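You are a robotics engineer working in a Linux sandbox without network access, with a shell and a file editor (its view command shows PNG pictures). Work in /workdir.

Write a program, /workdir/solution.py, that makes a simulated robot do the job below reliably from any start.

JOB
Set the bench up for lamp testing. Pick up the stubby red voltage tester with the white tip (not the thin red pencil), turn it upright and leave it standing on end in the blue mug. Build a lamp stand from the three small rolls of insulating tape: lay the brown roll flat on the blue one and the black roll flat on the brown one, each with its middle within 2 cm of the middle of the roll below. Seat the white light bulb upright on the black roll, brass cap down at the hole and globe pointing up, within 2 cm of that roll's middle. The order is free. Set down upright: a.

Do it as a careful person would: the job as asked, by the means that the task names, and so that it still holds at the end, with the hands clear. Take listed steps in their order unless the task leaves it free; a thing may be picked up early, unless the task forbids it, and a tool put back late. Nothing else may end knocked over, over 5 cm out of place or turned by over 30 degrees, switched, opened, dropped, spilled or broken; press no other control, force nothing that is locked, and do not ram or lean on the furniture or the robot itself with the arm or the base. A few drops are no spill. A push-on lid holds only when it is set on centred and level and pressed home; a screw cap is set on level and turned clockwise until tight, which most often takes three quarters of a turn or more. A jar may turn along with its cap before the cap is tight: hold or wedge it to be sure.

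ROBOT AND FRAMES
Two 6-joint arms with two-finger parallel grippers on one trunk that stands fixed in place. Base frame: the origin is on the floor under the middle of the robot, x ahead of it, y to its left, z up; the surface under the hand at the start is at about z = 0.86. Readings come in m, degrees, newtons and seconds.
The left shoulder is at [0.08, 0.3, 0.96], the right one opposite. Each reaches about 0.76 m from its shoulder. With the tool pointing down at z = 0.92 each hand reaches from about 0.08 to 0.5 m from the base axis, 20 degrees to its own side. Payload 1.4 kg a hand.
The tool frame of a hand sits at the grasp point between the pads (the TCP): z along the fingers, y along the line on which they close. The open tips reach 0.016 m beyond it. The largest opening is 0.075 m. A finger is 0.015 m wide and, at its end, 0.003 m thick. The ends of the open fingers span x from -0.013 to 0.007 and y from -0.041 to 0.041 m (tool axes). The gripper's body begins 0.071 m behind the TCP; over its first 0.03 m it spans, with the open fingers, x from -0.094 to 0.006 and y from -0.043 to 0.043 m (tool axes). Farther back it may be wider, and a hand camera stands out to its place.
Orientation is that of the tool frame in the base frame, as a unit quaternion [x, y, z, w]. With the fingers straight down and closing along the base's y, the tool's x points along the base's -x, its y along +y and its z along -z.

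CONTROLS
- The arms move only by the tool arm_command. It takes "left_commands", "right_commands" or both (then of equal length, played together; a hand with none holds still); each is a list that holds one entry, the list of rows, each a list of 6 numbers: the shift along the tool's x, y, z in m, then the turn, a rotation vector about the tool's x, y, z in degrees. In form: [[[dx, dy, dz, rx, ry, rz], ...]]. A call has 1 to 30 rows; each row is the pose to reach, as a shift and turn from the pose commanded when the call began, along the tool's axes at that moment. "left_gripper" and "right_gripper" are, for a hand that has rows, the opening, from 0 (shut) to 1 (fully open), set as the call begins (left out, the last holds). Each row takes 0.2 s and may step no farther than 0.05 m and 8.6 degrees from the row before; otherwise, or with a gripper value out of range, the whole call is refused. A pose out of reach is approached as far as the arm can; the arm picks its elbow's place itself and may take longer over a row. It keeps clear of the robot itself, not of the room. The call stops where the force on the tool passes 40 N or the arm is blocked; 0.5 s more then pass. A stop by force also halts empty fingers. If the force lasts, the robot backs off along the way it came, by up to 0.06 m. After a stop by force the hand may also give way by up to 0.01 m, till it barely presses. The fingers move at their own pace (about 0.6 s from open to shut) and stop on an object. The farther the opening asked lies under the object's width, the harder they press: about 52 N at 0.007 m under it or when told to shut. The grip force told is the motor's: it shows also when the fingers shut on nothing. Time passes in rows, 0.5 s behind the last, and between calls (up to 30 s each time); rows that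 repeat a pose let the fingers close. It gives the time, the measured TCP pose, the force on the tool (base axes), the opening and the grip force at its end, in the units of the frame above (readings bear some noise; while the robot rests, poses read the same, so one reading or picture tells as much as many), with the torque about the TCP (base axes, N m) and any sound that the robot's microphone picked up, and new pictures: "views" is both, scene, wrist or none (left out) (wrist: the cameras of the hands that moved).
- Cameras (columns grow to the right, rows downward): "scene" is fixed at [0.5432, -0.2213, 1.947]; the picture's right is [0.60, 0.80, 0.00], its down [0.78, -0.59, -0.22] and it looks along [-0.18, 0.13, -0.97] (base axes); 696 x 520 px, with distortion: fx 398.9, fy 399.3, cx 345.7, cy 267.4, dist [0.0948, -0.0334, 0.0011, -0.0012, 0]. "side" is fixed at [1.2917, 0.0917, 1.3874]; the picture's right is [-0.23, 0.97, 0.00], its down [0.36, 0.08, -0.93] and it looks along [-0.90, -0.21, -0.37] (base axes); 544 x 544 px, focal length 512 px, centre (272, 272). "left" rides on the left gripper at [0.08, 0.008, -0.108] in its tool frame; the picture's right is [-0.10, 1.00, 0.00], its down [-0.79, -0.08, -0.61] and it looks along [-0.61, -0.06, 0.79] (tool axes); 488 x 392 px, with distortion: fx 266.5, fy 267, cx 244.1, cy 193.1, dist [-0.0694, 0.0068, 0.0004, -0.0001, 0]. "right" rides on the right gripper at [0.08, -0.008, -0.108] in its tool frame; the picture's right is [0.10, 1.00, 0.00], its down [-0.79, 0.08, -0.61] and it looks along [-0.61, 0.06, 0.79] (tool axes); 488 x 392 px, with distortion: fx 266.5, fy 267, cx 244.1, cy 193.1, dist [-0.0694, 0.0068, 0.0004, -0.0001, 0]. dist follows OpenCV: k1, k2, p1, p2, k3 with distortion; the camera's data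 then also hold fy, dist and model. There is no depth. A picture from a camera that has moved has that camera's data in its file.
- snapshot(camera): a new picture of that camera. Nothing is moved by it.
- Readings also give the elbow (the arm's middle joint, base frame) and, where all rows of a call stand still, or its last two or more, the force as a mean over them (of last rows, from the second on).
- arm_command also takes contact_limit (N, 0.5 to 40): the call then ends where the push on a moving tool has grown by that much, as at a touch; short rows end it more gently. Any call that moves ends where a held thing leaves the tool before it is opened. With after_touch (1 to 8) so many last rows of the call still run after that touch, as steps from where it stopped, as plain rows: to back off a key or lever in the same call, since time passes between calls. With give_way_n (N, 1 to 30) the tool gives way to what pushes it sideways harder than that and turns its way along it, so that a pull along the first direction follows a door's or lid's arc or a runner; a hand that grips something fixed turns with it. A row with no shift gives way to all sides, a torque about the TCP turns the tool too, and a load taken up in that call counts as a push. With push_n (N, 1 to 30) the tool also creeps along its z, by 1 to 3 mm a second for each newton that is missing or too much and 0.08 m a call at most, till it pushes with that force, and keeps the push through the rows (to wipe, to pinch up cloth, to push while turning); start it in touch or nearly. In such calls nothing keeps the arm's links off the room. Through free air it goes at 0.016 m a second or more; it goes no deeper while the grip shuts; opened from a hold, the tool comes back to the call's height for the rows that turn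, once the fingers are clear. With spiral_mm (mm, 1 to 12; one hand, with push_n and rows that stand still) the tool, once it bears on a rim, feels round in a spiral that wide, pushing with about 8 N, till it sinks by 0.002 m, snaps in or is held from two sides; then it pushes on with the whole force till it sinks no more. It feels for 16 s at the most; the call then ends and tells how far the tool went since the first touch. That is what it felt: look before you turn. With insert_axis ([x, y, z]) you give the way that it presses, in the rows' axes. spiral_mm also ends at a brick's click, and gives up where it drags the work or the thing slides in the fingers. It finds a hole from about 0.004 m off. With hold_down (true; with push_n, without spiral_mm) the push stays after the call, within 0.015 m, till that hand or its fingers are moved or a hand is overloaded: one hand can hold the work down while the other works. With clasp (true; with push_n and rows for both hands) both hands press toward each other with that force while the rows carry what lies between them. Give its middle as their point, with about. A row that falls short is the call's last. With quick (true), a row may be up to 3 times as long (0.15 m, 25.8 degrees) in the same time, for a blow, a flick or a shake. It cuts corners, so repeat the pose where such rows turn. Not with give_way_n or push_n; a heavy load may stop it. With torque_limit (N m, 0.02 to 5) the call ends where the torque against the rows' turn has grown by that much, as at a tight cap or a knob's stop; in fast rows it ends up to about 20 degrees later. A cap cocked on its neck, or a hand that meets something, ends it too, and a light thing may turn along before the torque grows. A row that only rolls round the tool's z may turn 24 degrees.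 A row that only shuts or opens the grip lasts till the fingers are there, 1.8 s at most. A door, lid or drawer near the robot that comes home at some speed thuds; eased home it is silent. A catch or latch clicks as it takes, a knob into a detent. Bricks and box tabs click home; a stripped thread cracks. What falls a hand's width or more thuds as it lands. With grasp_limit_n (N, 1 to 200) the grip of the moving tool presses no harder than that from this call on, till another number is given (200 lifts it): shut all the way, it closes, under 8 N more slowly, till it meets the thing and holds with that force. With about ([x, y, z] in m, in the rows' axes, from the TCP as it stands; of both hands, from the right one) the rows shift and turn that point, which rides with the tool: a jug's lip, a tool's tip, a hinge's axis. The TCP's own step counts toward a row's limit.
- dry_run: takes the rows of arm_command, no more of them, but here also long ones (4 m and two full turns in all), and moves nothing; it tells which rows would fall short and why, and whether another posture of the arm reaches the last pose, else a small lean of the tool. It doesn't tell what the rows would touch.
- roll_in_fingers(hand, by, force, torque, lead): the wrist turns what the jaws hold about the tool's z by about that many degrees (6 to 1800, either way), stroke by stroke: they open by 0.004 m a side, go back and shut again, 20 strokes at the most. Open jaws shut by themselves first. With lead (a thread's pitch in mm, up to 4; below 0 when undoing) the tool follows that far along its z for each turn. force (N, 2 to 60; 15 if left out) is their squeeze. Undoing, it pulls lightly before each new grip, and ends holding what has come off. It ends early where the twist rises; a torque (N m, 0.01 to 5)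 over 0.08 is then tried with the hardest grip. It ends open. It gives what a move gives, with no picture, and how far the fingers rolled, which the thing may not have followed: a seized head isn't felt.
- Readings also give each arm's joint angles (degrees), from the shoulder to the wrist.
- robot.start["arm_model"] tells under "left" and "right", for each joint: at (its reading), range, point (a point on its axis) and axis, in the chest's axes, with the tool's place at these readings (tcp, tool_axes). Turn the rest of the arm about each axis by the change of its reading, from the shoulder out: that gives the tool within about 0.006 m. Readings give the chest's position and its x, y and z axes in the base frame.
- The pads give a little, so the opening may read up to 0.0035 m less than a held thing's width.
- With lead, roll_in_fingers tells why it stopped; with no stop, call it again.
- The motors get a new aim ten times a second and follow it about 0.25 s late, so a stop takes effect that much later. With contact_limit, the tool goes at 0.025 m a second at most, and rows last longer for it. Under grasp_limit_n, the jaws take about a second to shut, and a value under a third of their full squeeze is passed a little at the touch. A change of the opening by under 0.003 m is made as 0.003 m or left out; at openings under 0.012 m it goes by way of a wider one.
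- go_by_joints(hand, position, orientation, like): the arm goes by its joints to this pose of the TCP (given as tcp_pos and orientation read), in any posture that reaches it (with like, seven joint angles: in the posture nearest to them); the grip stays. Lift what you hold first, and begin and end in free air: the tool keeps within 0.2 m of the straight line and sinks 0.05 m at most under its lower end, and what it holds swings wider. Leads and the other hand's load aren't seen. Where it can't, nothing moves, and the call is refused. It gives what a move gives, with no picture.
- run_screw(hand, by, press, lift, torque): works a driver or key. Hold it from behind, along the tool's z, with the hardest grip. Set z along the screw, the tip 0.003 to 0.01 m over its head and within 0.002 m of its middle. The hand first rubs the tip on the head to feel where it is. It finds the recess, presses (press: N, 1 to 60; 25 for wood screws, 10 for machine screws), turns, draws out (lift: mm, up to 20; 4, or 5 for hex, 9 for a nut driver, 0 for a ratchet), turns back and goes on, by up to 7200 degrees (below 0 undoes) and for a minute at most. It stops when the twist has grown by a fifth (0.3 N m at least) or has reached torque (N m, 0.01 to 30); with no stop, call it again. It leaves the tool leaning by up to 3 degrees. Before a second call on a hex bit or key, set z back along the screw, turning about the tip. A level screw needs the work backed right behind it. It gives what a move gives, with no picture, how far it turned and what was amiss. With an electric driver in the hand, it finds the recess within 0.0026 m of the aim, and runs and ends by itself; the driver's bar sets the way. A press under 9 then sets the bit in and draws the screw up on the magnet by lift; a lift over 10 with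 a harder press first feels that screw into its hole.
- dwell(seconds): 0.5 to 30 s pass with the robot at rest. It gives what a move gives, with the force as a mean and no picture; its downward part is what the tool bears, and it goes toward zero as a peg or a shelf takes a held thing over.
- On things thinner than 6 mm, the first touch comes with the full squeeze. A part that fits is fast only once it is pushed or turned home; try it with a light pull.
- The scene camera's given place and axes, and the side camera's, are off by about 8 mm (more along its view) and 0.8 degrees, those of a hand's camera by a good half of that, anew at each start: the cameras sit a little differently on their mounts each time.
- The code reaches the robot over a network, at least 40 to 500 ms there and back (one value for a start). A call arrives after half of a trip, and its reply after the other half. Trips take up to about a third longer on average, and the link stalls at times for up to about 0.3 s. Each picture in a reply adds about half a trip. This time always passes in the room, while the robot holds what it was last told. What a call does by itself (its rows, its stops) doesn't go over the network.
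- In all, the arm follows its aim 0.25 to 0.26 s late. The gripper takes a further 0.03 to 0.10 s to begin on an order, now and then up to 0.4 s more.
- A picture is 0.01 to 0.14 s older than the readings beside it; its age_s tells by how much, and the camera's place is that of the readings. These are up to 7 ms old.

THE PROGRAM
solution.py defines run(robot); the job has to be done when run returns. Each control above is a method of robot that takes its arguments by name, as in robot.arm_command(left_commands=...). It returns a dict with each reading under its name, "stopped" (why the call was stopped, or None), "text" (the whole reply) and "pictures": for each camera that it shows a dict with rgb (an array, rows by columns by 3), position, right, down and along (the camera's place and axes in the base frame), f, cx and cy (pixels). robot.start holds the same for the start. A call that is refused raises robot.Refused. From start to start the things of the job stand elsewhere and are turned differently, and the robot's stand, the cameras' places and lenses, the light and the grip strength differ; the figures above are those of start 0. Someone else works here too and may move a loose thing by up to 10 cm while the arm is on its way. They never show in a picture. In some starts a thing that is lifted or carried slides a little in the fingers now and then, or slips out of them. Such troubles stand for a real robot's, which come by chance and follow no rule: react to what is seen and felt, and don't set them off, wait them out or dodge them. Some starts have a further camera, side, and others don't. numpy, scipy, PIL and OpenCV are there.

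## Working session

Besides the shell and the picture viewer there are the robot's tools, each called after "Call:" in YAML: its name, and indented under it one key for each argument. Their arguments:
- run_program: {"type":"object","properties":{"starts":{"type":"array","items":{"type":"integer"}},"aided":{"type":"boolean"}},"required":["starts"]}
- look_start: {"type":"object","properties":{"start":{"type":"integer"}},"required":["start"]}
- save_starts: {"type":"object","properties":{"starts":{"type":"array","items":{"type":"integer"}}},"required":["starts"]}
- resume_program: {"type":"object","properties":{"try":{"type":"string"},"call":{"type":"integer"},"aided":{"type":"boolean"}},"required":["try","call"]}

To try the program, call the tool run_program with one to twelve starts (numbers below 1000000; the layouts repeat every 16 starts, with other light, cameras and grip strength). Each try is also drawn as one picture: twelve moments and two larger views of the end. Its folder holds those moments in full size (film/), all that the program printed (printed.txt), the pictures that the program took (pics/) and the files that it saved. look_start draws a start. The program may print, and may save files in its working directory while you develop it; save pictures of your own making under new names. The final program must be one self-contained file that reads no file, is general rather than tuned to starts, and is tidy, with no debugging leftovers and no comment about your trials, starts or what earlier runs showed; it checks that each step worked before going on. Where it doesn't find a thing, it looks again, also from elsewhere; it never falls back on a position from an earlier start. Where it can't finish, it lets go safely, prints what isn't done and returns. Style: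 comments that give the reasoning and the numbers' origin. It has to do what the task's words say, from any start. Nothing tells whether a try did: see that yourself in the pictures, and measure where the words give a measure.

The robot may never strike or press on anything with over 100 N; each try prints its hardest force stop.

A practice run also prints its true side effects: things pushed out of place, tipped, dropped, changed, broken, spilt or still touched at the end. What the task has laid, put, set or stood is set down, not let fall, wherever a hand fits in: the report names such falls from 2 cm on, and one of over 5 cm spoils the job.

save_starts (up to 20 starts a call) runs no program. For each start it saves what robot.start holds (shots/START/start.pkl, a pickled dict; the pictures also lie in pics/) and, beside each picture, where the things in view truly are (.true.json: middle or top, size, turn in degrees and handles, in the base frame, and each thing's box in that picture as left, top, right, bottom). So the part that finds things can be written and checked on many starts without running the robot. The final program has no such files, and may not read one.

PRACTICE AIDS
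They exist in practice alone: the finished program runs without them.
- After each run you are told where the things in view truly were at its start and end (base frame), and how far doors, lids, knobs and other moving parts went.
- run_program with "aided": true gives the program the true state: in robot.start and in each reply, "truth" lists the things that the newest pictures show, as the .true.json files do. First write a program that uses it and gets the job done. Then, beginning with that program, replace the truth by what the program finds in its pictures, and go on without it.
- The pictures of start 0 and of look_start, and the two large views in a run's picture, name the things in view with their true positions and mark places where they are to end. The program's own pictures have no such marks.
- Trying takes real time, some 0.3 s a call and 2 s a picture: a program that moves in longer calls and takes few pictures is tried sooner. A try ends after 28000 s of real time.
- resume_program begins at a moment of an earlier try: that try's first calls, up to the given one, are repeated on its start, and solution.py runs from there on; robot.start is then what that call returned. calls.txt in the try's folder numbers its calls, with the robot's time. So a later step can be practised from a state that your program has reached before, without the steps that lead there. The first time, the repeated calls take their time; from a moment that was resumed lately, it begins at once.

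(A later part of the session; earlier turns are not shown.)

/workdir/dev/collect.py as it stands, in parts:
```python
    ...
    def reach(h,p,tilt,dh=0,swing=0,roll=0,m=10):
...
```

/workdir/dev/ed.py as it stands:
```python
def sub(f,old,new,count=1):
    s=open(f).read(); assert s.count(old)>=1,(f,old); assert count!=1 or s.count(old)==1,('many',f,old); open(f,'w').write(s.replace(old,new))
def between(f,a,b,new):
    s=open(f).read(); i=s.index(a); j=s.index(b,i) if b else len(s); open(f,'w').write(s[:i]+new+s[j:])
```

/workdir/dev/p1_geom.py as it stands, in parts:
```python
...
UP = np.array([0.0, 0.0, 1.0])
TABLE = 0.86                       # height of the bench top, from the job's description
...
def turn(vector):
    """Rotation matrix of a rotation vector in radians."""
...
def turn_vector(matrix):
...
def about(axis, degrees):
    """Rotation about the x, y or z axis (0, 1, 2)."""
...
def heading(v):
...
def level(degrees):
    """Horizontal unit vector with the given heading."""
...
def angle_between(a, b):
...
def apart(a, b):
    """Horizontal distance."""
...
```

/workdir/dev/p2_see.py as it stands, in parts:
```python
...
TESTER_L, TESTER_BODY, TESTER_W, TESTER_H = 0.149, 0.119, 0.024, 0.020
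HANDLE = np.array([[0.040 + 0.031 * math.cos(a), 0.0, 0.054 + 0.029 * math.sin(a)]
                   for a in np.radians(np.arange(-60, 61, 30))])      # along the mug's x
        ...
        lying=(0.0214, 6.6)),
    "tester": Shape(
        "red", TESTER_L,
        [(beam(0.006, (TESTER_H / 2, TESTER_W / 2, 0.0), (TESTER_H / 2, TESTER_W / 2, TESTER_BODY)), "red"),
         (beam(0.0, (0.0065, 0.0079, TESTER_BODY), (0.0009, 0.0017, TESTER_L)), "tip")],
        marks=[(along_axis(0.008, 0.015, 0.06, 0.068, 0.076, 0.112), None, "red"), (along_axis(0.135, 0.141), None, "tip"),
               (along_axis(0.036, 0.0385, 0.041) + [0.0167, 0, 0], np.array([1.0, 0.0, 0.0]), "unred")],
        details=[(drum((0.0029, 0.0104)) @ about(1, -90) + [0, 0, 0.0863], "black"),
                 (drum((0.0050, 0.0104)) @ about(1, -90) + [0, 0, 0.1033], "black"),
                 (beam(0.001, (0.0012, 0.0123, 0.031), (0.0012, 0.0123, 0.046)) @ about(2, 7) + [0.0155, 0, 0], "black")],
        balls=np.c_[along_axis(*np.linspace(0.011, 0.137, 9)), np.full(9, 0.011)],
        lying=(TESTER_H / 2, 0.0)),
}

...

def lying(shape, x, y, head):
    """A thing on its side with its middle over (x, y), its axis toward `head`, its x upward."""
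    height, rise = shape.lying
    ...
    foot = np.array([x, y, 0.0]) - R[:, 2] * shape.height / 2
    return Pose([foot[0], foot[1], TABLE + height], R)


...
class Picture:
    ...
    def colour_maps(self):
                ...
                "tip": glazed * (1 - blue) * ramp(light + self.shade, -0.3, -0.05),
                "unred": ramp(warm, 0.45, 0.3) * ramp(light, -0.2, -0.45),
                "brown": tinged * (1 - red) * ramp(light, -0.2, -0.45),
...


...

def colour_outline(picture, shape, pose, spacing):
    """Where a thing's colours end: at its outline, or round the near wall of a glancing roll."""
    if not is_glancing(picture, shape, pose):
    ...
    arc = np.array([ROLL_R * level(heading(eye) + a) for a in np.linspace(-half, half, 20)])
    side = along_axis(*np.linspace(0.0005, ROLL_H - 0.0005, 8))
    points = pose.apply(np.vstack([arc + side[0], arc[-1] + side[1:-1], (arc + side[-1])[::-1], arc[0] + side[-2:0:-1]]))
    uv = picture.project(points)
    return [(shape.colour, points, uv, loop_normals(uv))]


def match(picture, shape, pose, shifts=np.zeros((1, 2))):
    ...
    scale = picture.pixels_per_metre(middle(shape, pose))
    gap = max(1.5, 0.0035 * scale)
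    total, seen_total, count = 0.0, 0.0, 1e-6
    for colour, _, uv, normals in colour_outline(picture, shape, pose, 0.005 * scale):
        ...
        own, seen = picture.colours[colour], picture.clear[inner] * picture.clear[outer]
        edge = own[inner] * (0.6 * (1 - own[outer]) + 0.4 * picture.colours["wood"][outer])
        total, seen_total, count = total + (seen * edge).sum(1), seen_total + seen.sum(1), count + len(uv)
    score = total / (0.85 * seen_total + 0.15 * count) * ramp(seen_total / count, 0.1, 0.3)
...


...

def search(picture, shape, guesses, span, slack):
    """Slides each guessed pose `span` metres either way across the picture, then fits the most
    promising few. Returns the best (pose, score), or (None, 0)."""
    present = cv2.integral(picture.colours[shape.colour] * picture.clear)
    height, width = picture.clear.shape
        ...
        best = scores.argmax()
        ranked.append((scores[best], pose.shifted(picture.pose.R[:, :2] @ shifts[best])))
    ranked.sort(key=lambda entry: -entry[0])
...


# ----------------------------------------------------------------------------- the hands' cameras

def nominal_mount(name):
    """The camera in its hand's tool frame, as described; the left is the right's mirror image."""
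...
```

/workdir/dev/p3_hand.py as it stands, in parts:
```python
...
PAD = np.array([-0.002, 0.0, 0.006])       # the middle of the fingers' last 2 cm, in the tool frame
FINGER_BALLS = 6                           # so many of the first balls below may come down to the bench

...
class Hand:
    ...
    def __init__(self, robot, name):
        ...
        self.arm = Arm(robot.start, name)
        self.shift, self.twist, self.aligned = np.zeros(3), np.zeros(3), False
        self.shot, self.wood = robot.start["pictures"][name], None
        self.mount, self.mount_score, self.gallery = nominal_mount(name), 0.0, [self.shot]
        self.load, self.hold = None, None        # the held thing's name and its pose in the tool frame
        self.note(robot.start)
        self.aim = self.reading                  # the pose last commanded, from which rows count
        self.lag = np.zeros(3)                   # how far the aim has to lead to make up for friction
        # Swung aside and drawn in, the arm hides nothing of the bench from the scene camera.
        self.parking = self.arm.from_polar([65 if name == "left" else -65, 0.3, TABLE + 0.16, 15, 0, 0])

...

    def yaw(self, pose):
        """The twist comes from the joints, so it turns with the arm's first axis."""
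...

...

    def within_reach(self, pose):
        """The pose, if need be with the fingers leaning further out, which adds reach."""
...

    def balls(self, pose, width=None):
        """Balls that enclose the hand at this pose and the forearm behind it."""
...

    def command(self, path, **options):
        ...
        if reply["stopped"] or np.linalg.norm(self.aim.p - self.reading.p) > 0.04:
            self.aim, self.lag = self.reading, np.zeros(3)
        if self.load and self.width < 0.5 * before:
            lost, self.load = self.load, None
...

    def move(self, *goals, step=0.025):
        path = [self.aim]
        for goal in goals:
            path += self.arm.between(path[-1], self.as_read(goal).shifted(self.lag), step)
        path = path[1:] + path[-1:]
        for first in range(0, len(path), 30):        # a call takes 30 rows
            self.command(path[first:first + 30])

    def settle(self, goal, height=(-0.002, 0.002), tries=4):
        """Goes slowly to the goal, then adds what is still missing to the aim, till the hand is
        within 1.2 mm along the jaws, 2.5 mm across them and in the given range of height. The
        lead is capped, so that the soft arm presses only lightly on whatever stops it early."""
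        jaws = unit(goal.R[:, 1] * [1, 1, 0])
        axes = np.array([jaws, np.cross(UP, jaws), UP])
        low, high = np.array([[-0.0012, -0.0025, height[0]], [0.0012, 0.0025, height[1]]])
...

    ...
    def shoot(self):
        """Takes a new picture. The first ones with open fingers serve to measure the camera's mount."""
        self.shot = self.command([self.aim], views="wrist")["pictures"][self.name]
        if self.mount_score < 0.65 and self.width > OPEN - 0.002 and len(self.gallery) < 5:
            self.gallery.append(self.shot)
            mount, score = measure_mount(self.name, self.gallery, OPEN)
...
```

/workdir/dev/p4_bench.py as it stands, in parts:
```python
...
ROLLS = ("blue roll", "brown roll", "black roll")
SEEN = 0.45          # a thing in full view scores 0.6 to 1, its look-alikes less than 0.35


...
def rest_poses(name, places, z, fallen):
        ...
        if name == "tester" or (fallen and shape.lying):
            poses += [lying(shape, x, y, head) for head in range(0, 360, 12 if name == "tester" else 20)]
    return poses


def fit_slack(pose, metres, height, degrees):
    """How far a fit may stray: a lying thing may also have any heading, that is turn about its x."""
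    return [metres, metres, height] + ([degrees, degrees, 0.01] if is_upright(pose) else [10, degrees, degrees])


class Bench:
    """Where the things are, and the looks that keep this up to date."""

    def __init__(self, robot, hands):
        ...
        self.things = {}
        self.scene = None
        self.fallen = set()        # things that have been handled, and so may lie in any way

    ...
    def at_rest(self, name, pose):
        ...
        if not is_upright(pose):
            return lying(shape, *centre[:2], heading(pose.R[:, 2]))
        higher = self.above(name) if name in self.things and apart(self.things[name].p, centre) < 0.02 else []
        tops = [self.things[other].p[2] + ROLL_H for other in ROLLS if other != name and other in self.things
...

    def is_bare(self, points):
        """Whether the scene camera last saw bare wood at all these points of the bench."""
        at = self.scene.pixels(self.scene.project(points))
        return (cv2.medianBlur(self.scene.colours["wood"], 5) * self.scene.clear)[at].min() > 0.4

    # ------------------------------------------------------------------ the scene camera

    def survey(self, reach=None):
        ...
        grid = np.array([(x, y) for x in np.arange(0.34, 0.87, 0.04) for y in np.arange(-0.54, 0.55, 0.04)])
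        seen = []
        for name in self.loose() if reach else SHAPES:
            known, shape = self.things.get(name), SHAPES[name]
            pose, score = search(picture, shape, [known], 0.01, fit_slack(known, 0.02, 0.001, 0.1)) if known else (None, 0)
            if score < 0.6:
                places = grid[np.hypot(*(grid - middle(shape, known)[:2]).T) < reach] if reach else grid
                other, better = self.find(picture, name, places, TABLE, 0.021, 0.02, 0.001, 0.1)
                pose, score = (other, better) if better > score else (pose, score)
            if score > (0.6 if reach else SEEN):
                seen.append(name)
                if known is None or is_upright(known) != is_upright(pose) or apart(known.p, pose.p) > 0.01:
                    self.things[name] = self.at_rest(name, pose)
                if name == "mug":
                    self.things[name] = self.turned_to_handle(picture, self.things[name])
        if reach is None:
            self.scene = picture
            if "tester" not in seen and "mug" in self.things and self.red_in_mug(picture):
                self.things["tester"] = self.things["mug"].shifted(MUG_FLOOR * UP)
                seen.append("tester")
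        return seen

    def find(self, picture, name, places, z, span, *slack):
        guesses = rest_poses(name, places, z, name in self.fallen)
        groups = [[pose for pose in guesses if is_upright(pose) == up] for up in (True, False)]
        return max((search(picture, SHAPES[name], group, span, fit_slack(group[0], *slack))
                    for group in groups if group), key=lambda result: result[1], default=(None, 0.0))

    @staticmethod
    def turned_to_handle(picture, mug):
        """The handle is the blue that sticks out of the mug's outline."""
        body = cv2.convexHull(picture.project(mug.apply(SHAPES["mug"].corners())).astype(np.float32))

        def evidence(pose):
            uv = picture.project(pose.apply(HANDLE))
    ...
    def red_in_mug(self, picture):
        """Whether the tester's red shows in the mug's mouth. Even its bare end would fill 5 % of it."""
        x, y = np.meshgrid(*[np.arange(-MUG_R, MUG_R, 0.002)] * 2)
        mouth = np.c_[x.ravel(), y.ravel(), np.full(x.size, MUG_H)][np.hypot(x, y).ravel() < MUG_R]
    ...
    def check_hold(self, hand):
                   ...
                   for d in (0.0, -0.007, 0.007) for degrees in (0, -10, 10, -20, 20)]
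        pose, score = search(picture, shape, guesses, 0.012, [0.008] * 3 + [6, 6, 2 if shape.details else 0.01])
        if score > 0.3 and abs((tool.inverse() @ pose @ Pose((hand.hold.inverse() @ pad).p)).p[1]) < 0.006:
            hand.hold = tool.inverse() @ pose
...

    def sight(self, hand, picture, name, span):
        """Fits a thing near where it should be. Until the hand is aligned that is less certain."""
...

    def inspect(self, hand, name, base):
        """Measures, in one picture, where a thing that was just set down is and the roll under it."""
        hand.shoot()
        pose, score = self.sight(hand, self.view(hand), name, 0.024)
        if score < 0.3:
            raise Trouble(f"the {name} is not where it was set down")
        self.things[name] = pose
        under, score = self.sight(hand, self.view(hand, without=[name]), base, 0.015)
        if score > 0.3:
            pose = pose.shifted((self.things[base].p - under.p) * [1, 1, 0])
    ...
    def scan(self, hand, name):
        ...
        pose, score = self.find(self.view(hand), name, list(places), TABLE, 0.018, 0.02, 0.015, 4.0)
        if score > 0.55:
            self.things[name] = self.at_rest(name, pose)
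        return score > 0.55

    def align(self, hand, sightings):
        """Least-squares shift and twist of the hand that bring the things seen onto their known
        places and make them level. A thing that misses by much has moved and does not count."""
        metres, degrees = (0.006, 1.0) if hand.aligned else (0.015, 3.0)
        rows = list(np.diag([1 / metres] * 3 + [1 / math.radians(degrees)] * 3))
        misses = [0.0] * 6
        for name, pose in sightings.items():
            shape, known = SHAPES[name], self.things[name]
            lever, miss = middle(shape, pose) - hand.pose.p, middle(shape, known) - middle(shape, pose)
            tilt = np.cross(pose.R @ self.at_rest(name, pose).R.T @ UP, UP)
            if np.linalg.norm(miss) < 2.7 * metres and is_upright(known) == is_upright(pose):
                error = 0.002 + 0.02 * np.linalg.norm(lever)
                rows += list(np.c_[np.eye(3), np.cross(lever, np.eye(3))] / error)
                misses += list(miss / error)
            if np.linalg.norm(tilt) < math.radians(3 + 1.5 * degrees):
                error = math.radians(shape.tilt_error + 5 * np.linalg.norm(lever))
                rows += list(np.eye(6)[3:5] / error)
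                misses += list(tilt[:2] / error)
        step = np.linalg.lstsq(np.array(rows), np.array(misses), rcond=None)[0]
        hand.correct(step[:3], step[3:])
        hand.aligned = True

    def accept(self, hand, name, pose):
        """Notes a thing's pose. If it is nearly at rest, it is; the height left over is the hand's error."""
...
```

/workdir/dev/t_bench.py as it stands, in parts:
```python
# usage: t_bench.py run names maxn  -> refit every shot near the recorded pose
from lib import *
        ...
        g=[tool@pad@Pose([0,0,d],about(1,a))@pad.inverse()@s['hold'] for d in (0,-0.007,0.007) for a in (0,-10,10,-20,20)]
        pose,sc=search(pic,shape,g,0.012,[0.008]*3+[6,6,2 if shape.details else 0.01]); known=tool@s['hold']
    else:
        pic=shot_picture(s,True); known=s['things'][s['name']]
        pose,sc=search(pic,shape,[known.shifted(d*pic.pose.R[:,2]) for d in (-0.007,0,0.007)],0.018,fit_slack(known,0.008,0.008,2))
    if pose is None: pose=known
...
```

View /workdir/v/b.jpg

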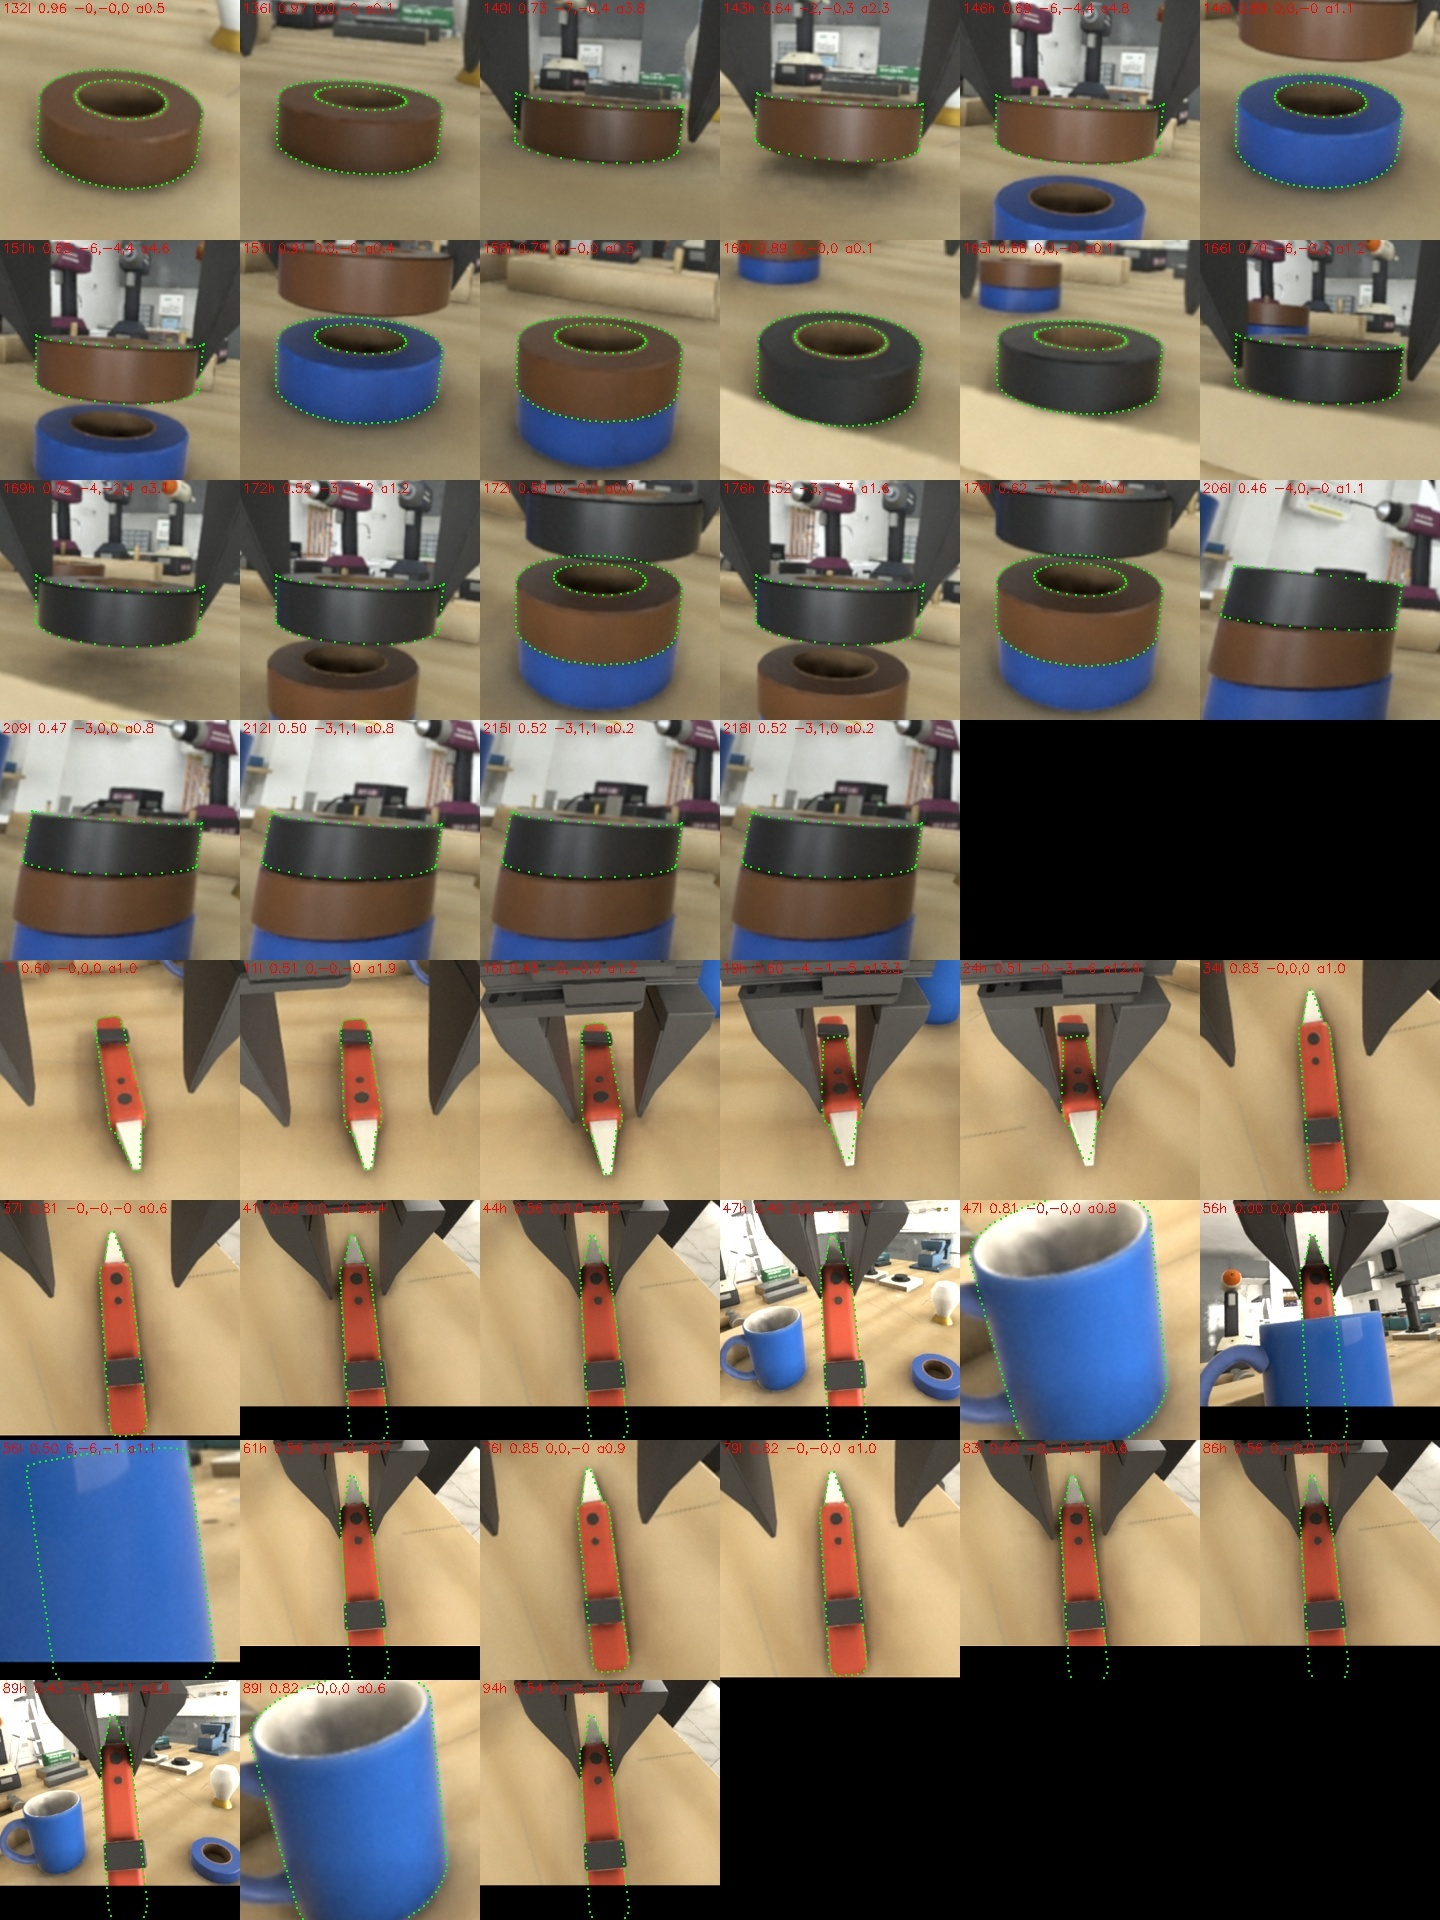

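```bash
cd /workdir/dev && python - <<'EOF'
from ed import *
between('p2_see.py','    "tester": Shape(','        balls=np.c_[along_axis(*np.linspace','''    "tester": Shape(
        "red", TESTER_L,
        [(beam(0.006, (TESTER_H / 2, TESTER_W / 2, 0.0), (TESTER_H / 2, TESTER_W / 2, TESTER_BODY)), "red"),
         (beam(0.0, (0.0065, 0.0079, TESTER_BODY), (0.0009, 0.0017, TESTER_L)), "tip"),
         (np.vstack([SWITCH, SWITCH - [0.004, 0.0, 0.0]]), "switch")],
        marks=[(along_axis(0.008, 0.06, 0.068, 0.076, 0.112) + [0.008, 0.0, 0.0], None, "red"),
               (along_axis(0.135, 0.141), None, "tip"),
               (along_axis(0.036, 0.0385, 0.041) + [0.0167, 0.0, 0.0], np.array([1.0, 0.0, 0.0]), "switch"),
               (along_axis(-0.012, -0.02) + [0.01, 0.0, 0.0], np.array([0.6, 0.0, 0.8]), "not red")],
        details=[(drum((0.0029, 0.0104)) @ about(1, -90) + [0.0, 0.0, 0.0863], "black"),
                 (drum((0.0050, 0.0104)) @ about(1, -90) + [0.0, 0.0, 0.1033], "black"), (SWITCH, "black")],
''')
sub('p2_see.py','''HANDLE = np.array(''','''SWITCH = beam(0.001, (0.0012, 0.0123, 0.031), (0.0012, 0.0123, 0.046)) @ about(2, 7) + [0.0155, 0.0, 0.0]
HANDLE = np.array(''')
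sub('p2_see.py','''"unred": ramp(warm, 0.45, 0.3) * ramp(light, -0.2, -0.45),''','''"switch": (1 - red) * ramp(light, -0.2, -0.45), "not red": 1 - red,''')
sub('p2_see.py','''def colour_outline(picture, shape, pose, spacing):
    """Where a thing's colours end: at its outline, or round the near wall of a glancing roll."""''','''def colour_outline(picture, shape, pose, spacing):
    """Where a thing's colours end: at its outline, or at the foot and sides of a glancing roll."""''')
sub('p2_see.py','''    side = along_axis(*np.linspace(0.0005, ROLL_H - 0.0005, 8))
    points = pose.apply(np.vstack([arc + side[0], arc[-1] + side[1:-1], (arc + side[-1])[::-1], arc[0] + side[-2:0:-1]]))
    uv = picture.project(points)
    return [(shape.colour, points, uv, loop_normals(uv))]''','''    side = along_axis(*np.linspace(0.0005, ROLL_H - 0.0005, 8))
    points = pose.apply(np.vstack([arc[0] + side[:0:-1], arc + side[0], arc[-1] + side[1:]]))
    uv = picture.project(points)
    return [(shape.colour, points[1:-1], uv[1:-1], loop_normals(uv)[1:-1])]''')
between('p2_see.py','def search(picture','    present = cv2.integral','''def search(picture, shape, guesses, span, slack, expected=None):
    """Slides each guessed pose `span` metres either way across the picture, then fits the most
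    promising few. Of fits that score alike it prefers the one nearest to the `expected` pose.
    Returns the best (pose, score), or (None, 0)."""
    def merit(entry):
        pose, score = entry
        if expected is None:
            return score
        away = np.linalg.norm(middle(shape, pose) - middle(shape, expected)) / span
        return score * (1 - 0.2 * min(1.0, away + angle_between(pose.R[:, 2], expected.R[:, 2]) / 15))

''')
between('p2_see.py','        ranked.append((scores[best]','\n\n# ----------------------------------------------------------------------------- the hands','''        ranked.append((pose.shifted(picture.pose.R[:, :2] @ shifts[best]), scores[best]))
    fits = [refine(picture, shape, pose, slack) for pose, score in sorted(ranked, key=merit)[-3:] if score > 0.15]
    return max(((pose, match(picture, shape, pose)[0]) for pose in fits), key=merit, default=(None, 0.0))
''')
sub('t_bench.py','2 if shape.details else 0.01]);','2 if shape.details else 0.01],tool@s["hold"]);')
sub('t_bench.py','fit_slack(known,0.008,0.008,2))','fit_slack(known,0.008,0.008,2),known)')
sub('t_bench.py',"known=s['things'][s['name']]","known=s['things'][s['name']]\n        if s['name']=='mug': known=first.setdefault('mug',known)")
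sub('t_bench.py',"ims=[]","ims=[]; first={}")
EOF
cat > multi.sh <<'EOF'
rm -f ../v/m_*.jpg; i=0
for a in "$@"; do python t_bench.py $a; i=$((i+1)); cp ../v/b.jpg ../v/m_$i.jpg; done
python -c "
import cv2,numpy as np,glob
cv2.imwrite('../v/b.jpg',np.vstack([cv2.imread(f) for f in sorted(glob.glob('../v/m_*.jpg'))]))"
EOF
sh multi.sh "006_start2 br,bl 140 176" "006_start9 te,mu 0 56" "006_start2 te 16 19" "006_start14 te,mu 15 27"
```

```text
(no output)
```

View /workdir/v/b.jpg

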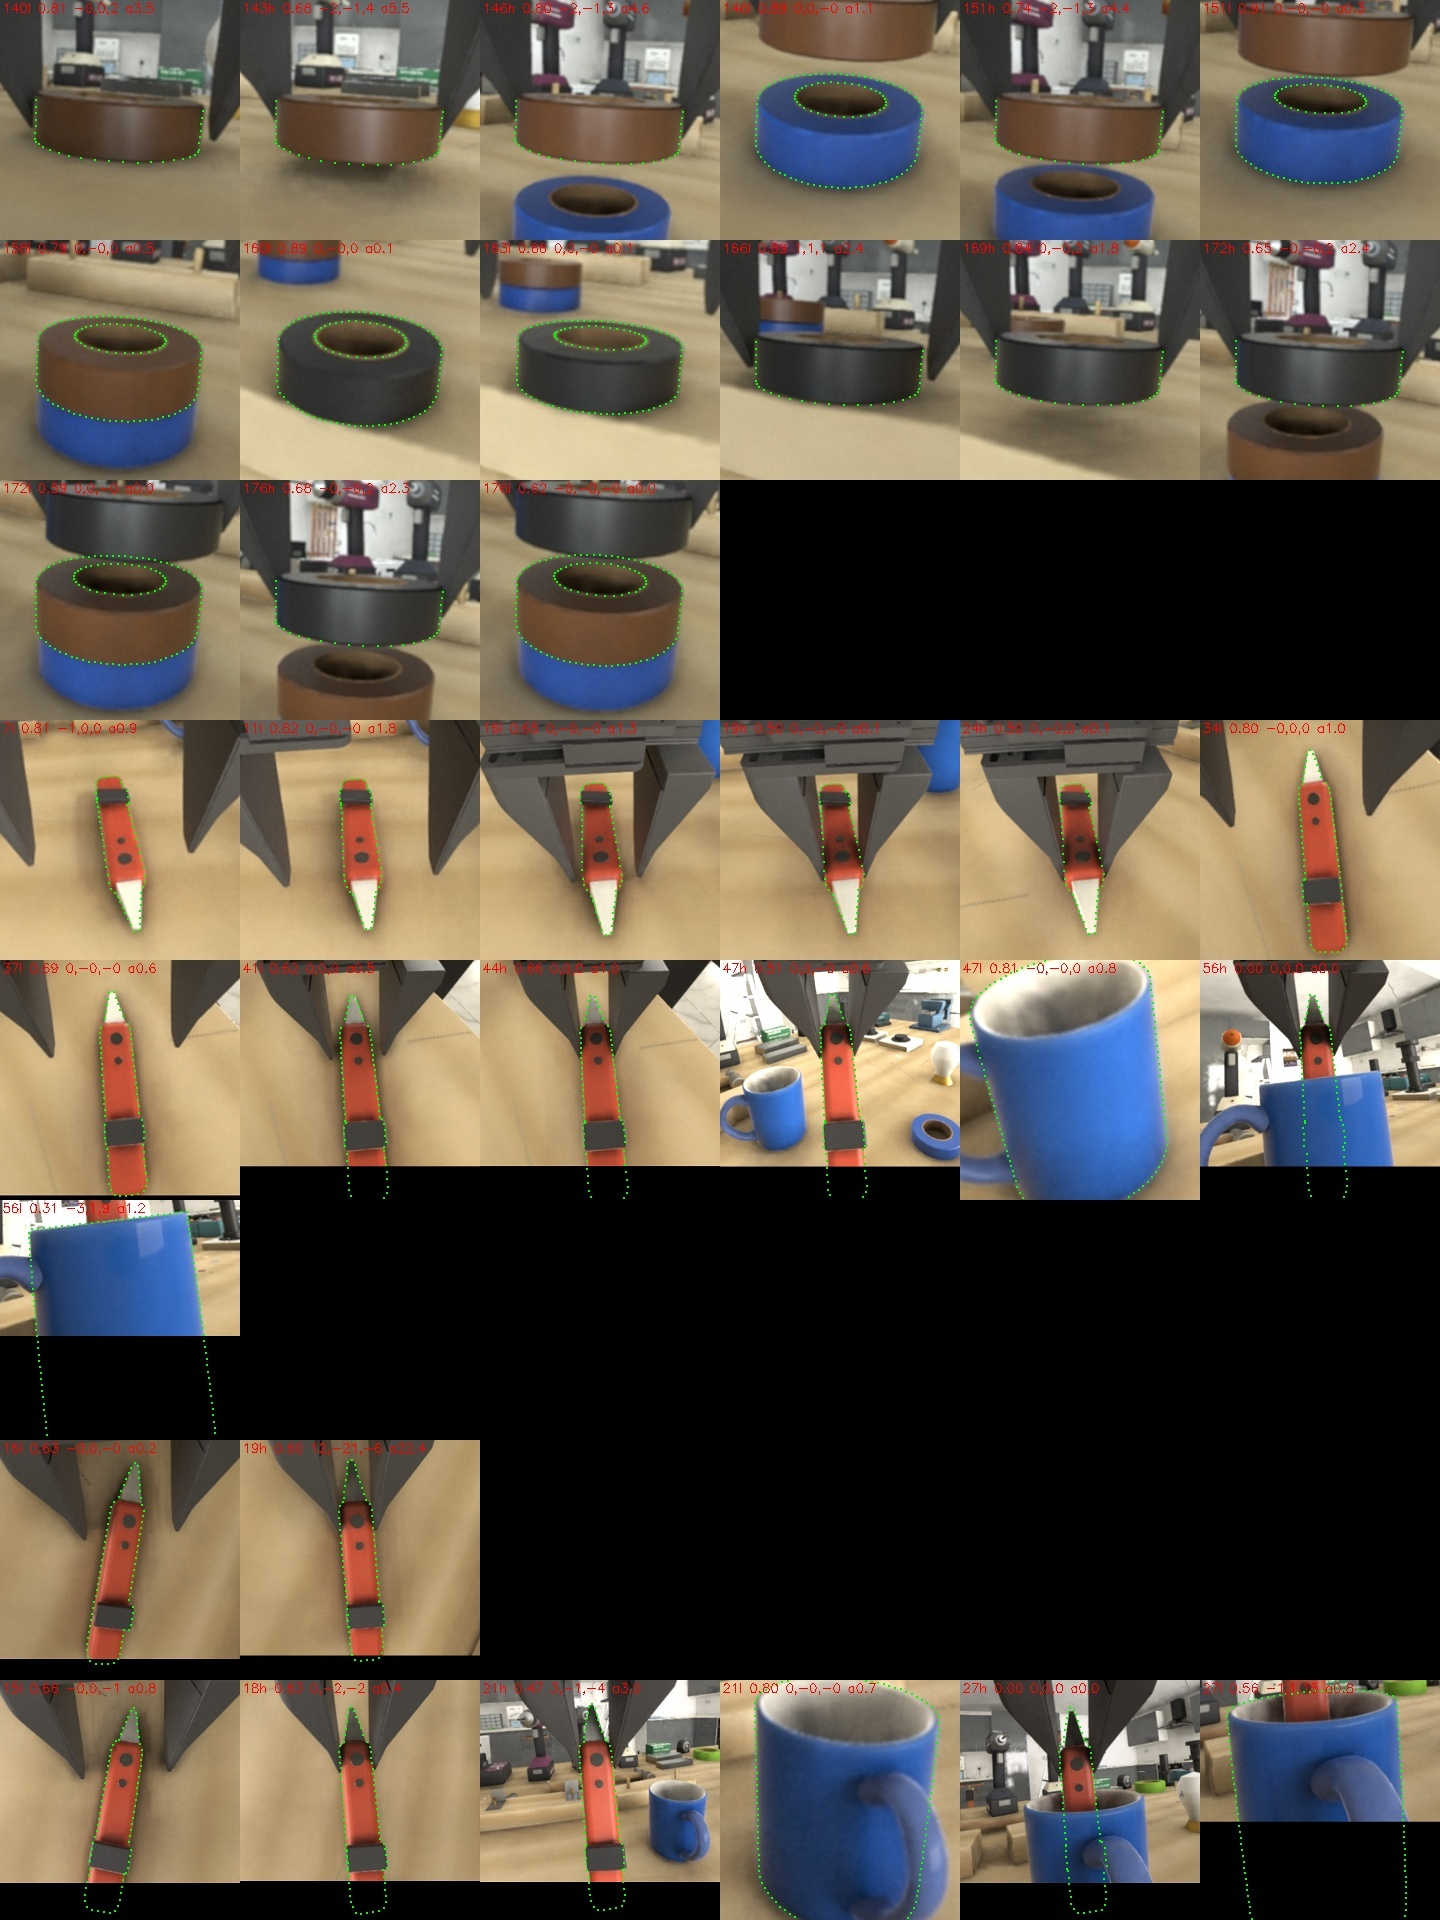

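```bash
cd /workdir/dev && python - <<'EOF'
from ed import *
sub('p2_see.py','''        edge = own[inner] * (0.6 * (1 - own[outer]) + 0.4 * picture.colours["wood"][outer])
''','''        ends = np.maximum(1 - own[outer], blue[inner] - blue[outer])      # the mug's blue against a white wall
        edge = own[inner] * (0.6 * ends + 0.4 * wood[outer])
''')
sub('p2_see.py','''    gap = max(1.5, 0.0035 * scale)
''','''    gap, blue, wood = max(1.5, 0.0035 * scale), picture.colours["blue"], picture.colours["wood"]
''')

# ---------------- hand
sub('p3_hand.py','''FINGER_BALLS = 6  ''','''# Friction makes each joint trail its command, by about these degrees, measured with slow moves.
# The shoulder also sags a little.
TRAIL = np.array([0.15, 0.55, 0.2, 0.2, 0.22, 0.22])
SAG = np.array([0.0, 0.2, 0.0, 0.0, 0.0, 0.0])
FINGER_BALLS = 6  ''')
between('p3_hand.py','        self.shift, self.twist, self.aligned','        # Swung aside','''        self.shot, self.wood = robot.start["pictures"][name], None
        self.mount, self.mount_score, self.gallery = nominal_mount(name), 0.0, [self.shot]
        self.load, self.hold = None, None        # the held thing's name and its pose in the tool frame
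        self.note(robot.start)
        self.shift, self.twist = np.zeros(3), np.zeros(3)
        self.lose_alignment()
        self.stand_still()
''')
sub('p3_hand.py','''    def yaw(self, pose):''','''    def stand_still(self):
        self.aim = self.reading        # the pose last commanded, from which rows count
        self.wish = self.reading       # the same before friction was allowed for
        self.lead = np.zeros(6)        # how far each joint's command is ahead of the wish
        self.lag = np.zeros(3)         # what the wish has to add to the goal, as settling found out

    def lose_alignment(self):
        """Readings and scene camera together are off by some 15 mm and 3 degrees, as described."""
        self.doubt = np.diag([0.015] * 3 + [math.radians(3)] * 3) ** 2      # covariance of shift and twist
        self.doubt_at = self.reading

    def grow_doubt(self):
        """The errors change with the posture: by a few per cent of each move and turn."""
        moved = np.linalg.norm(self.reading.p - self.doubt_at.p)
        turned = np.linalg.norm(turn_vector(self.reading.R @ self.doubt_at.R.T))
        growth = [0.002 + 0.025 * moved + 0.008 * turned] * 3 + [0.005 + 0.03 * moved + 0.03 * turned] * 3
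        self.doubt, self.doubt_at = self.doubt + np.diag(growth) ** 2, self.reading

    def yaw(self, pose):''')
between('p3_hand.py','    def within_reach(self, pose):','    def balls(self, pose','''    def spare_reach(self, pose):
        return self.arm.joints(self.as_read(pose))[1]

    def within_reach(self, pose):
        """The pose, if need be tipped back about the bottom of its load, which adds reach."""
        pivot = pose.p.copy()
        if self.load:
            pivot[2] = (pose @ self.hold).apply(SHAPES[self.load].corners())[:, 2].min()
        tip_back = Pose(pivot, turn(math.radians(3) * level(self.arm.head_to(pivot) - 90))) @ Pose(-pivot)
        for _ in range(15):
            if self.spare_reach(pose) < 0.014:
                pose = tip_back @ pose
        return pose

''')
sub('p3_hand.py','''            self.aim, self.lag = self.reading, np.zeros(3)
''','''            self.stand_still()
''')
between('p3_hand.py','    def move(self, *goals','    def settle(','''    def move(self, *goals, step=0.025):
        """Goes through the goals. Each joint's command leads by its trail, on the side it turns to."""
        wishes = [self.wish]
        for goal in goals:
            wishes += self.arm.between(wishes[-1], self.as_read(goal).shifted(self.lag), step)
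        angles, path = [self.arm.joints(wish)[0] for wish in wishes], []
        for before, q in zip(angles, angles[1:] + angles[-1:]):
            self.lead = np.clip(self.lead + 8 * (q - before), -TRAIL, TRAIL)
            path.append(self.arm.links(q + self.lead - SAG)[2])
        self.wish = wishes[-1]
        for first in range(0, len(path), 30):        # a call takes 30 rows
            self.command(path[first:first + 30])

''')
sub('p3_hand.py','then adds what is still missing to the aim, till','then adds what is still missing to the wish, till')
sub('p3_hand.py','''range of height. The
        lead is capped,''','''range of height. The
        addition is capped,''')
sub('p3_hand.py','''        self.shot = self.command([self.aim], views="wrist")["pictures"][self.name]
''','''        self.shot = self.command([self.aim], views="wrist")["pictures"][self.name]
        self.grow_doubt()
''')

# ---------------- bench
sub('p4_bench.py','''            poses += [lying(shape, x, y, head) for head in range(0, 360, 12 if name == "tester" else 20)]
''','''            spins = (0, 90, 180, 270) if name == "tester" and fallen else (0,)
            poses += [lying(shape, x, y, head, spin) for head in range(0, 360, 12 if name == "tester" else 20)
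                      for spin in spins]
''')
sub('p2_see.py','''def lying(shape, x, y, head):
    """A thing on its side with its middle over (x, y), its axis toward `head`, its x upward."""''','''def lying(shape, x, y, head, spin=0):
    """A thing on its side with its middle over (x, y), its axis toward `head`, and its x upward
    or turned from there by `spin`."""''')
sub('p2_see.py','return Pose([foot[0], foot[1], TABLE + height], R)','return Pose([foot[0], foot[1], TABLE + height], R @ about(2, spin))')
between('p4_bench.py','def fit_slack(','class Bench:','''def fit_slack(pose, metres, height, degrees):
    """How far a fit may stray: a lying thing may also have any heading."""
    turns = [degrees, degrees, 0.01] if is_upright(pose) else np.where(abs(pose.R[2]) > 0.7, 10, degrees)
    return [metres, metres, height, *turns]


''')
sub('p4_bench.py','''            return lying(shape, *centre[:2], heading(pose.R[:, 2]))
''','''            spin = -90 * round(heading(pose.R[2]) / 90) if name == "tester" else 0
            return lying(shape, *centre[:2], heading(pose.R[:, 2]), spin)
''')
between('p4_bench.py','    def is_bare(self','    # ------------------------------------------------------------------ the scene','''    def is_bare(self, points):
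        """Whether the scene camera last saw bare wood at all these points of the bench."""
        at = self.scene.pixels(self.scene.project(points))
        return self.bare[at].min() > 0.4

''')
sub('p4_bench.py','''        self.scene = None
''','''        self.scene, self.bare = None, None      # the last picture of the whole bench, and its bare wood
''')
between('p4_bench.py','        seen = []\n        for name in self.loose()','    def find(self','''        seen = []
        for name in self.loose() if reach else SHAPES:
            known, shape = self.things.get(name), SHAPES[name]
            pose, score = None, 0.0
            if known and not (name == "tester" and is_upright(known)):
                pose, score = search(picture, shape, [known], 0.01, fit_slack(known, 0.02, 0.001, 0.1))
            if score < SURE:
                places = grid[np.hypot(*(grid - middle(shape, known)[:2]).T) < reach] if reach else grid
                other, better = self.find(picture, name, places, TABLE, 0.021, 0.02, 0.001, 0.1)
                pose, score = (other, better) if better > score else (pose, score)
            if name == "tester" and not reach and score < SURE and self.red_in_mug(picture):
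                self.things[name] = self.things["mug"].shifted(MUG_FLOOR * UP)
            elif score > (SURE if reach else SEEN):
                self.update(name, pose)
            else:
                continue
            seen.append(name)
            if name == "mug":
                self.things[name] = self.turned_to_handle(picture, self.things[name])
        if not reach:
            self.scene, self.bare = picture, cv2.medianBlur(picture.colours["wood"], 5) * picture.clear
        return seen

    def update(self, name, pose):
        """The scene camera has the last word on a thing that it sees over 1 cm from its noted place.
        The hands may have aligned themselves by that place, so they have to do so anew."""
        known, ends = self.things.get(name), along_axis(0.0, SHAPES[name].height)
        if known is None or max(map(apart, known.apply(ends), pose.apply(ends))) > 0.01:
            self.things[name] = self.at_rest(name, pose)
            for hand in self.hands:
                hand.lose_alignment()

''')
sub('p4_bench.py','''SEEN = 0.45          # a thing in full view scores 0.6 to 1, its look-alikes less than 0.35
''','''# A thing in full view scores 0.6 to 1, its look-alikes less than 0.35. Where it is expected,
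# half hidden by fingers or against a cluttered room, a score of 0.3 confirms it.
SURE, SEEN, CONFIRMED = 0.6, 0.45, 0.3
''')
sub('p4_bench.py','''        x, y = np.meshgrid(*[np.arange(-MUG_R''','''        if "mug" not in self.things:
            return False
        x, y = np.meshgrid(*[np.arange(-MUG_R''')
sub('p4_bench.py','''        pose, score = search(picture, shape, guesses, 0.012, [0.008] * 3 + [6, 6, 2 if shape.details else 0.01])
        if score > 0.3 and''','''        slack = [0.008] * 3 + [6, 6, 2 if shape.details else 0.01]
        pose, score = search(picture, shape, guesses, 0.012, slack, tool @ hand.hold)
        if score > CONFIRMED and''')
between('p4_bench.py','    def sight(self','    def inspect(self','''    def sight(self, hand, picture, name, leeway=0.0):
        """Fits a thing near where it should be, as near as the hand's alignment is sure."""
        known = self.things[name]
        shift, twist = (math.sqrt(hand.doubt.diagonal()[axes].max()) for axes in (slice(3), slice(3, 5)))
        error = np.clip(leeway + math.hypot(shift, twist * np.linalg.norm(known.p - hand.pose.p)), 0.005, 0.014)
        guesses = [known.shifted(d * error * picture.pose.R[:, 2]) for d in (0.0, -0.8, 0.8, -1.6, 1.6)]
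        slack = fit_slack(known, 1.6 * error, 1.6 * error, 1.2 + math.degrees(twist))
        return search(picture, SHAPES[name], guesses, 3 * error, slack, known)

    def look_at(self, hand, name, around=False):
        """Looks for a thing in the hand's last picture, where it should be or also all around that,
        aligns the hand by it and by the others in view, and notes where it is. Returns how far it
        lies from where it was thought to be, or None if it is not seen."""
        picture, shape, known = self.view(hand), SHAPES[name], self.things[name]
        pose, score = self.sight(hand, picture, name)
        if around and score < SURE:
            steps = np.arange(-0.12, 0.121, 0.03)       # someone may have moved it by 10 cm
            places = [middle(shape, known)[:2] + (x, y) for x in steps for y in steps]
            other, better = self.find(picture, name, places, known.p[2], 0.018, 0.02, 0.02, 6.0)
            pose, score = (other, better) if better > max(score + 0.15, SURE) else (pose, score)
        if score < CONFIRMED:
            return None
        sightings = {}
        for other in self.loose():
            if other != name and np.linalg.norm(self.things[other].p - picture.pose.p) < 0.4:
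                sightings[other] = self.sight(hand, picture, other)
        before = hand.pose
        self.align(hand, {name: pose, **{other: seen for other, (seen, score) in sightings.items() if score > 0.7}})
        self.accept(hand, name, hand.pose @ before.inverse() @ pose)
        return apart(middle(shape, known), middle(shape, self.things[name]))

''')
sub('p4_bench.py','''        pose, score = self.sight(hand, self.view(hand), name, 0.024)
        if score < 0.3:''','''        pose, score = self.sight(hand, self.view(hand), name, leeway=0.004)
        if score < CONFIRMED:''')
sub('p4_bench.py','''base, 0.015)
        if score > 0.3:''','''base)
        if score > CONFIRMED:''')
sub('p4_bench.py','''        if score > 0.55:
            self.things[name] = self.at_rest(name, pose)
        return score > 0.55''','''        if score > SURE:
            self.things[name] = self.at_rest(name, pose)
        return score > SURE''')
between('p4_bench.py','    def align(self','    def accept(self','''    def align(self, hand, sightings):
        """Kalman update of the hand's shift and twist: the things seen should be level, at their
        height and at their known places. A miss of over three deviations means that the thing
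        itself has changed, and does not count."""
        step = np.zeros(6)
        for name, pose in sightings.items():
            shape, known = SHAPES[name], self.things[name]
            lever, miss = middle(shape, pose) - hand.pose.p, middle(shape, known) - middle(shape, pose)
            moves, distance = np.c_[np.eye(3), np.cross(lever, np.eye(3))], np.linalg.norm(lever)
            tilt = np.cross(pose.R @ self.at_rest(name, pose).R.T @ UP, UP)
            measures = [(np.eye(6)[3:5], tilt[:2], math.radians(shape.tilt_error + 5 * distance))]
            if is_upright(known) == is_upright(pose):
                measures += [(moves[axes], miss[axes], 0.002 + 0.02 * distance) for axes in (slice(2, 3), slice(2))]
            for rows, value, error in measures:
                surprise = value - rows @ step
                weight = np.linalg.inv(rows @ hand.doubt @ rows.T + error ** 2 * np.eye(len(rows)))
                if surprise @ weight @ surprise < 3.2 ** 2:
                    gain = hand.doubt @ rows.T @ weight
                    step, hand.doubt = step + gain @ surprise, hand.doubt - gain @ rows @ hand.doubt
        hand.correct(step[:3], step[3:])

''')
EOF
sed -n '/def accept/,$p' p4_bench.py
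```

```text
    def accept(self, hand, name, pose):
        """Notes a thing's pose. If it is nearly at rest, it is; the height left over is the hand's error."""
        shape, rest = SHAPES[name], self.at_rest(name, pose)
        rise = middle(shape, rest)[2] - middle(shape, pose)[2]
        if abs(rise) < 0.012 and angle_between(pose.R[:, 2], rest.R[:, 2]) < 6:
            hand.correct(rise * UP, np.zeros(3))
            pose = rest
        if name == "mug":
            pose = Pose(pose.p, self.things[name].R)
        self.things[name] = pose
```

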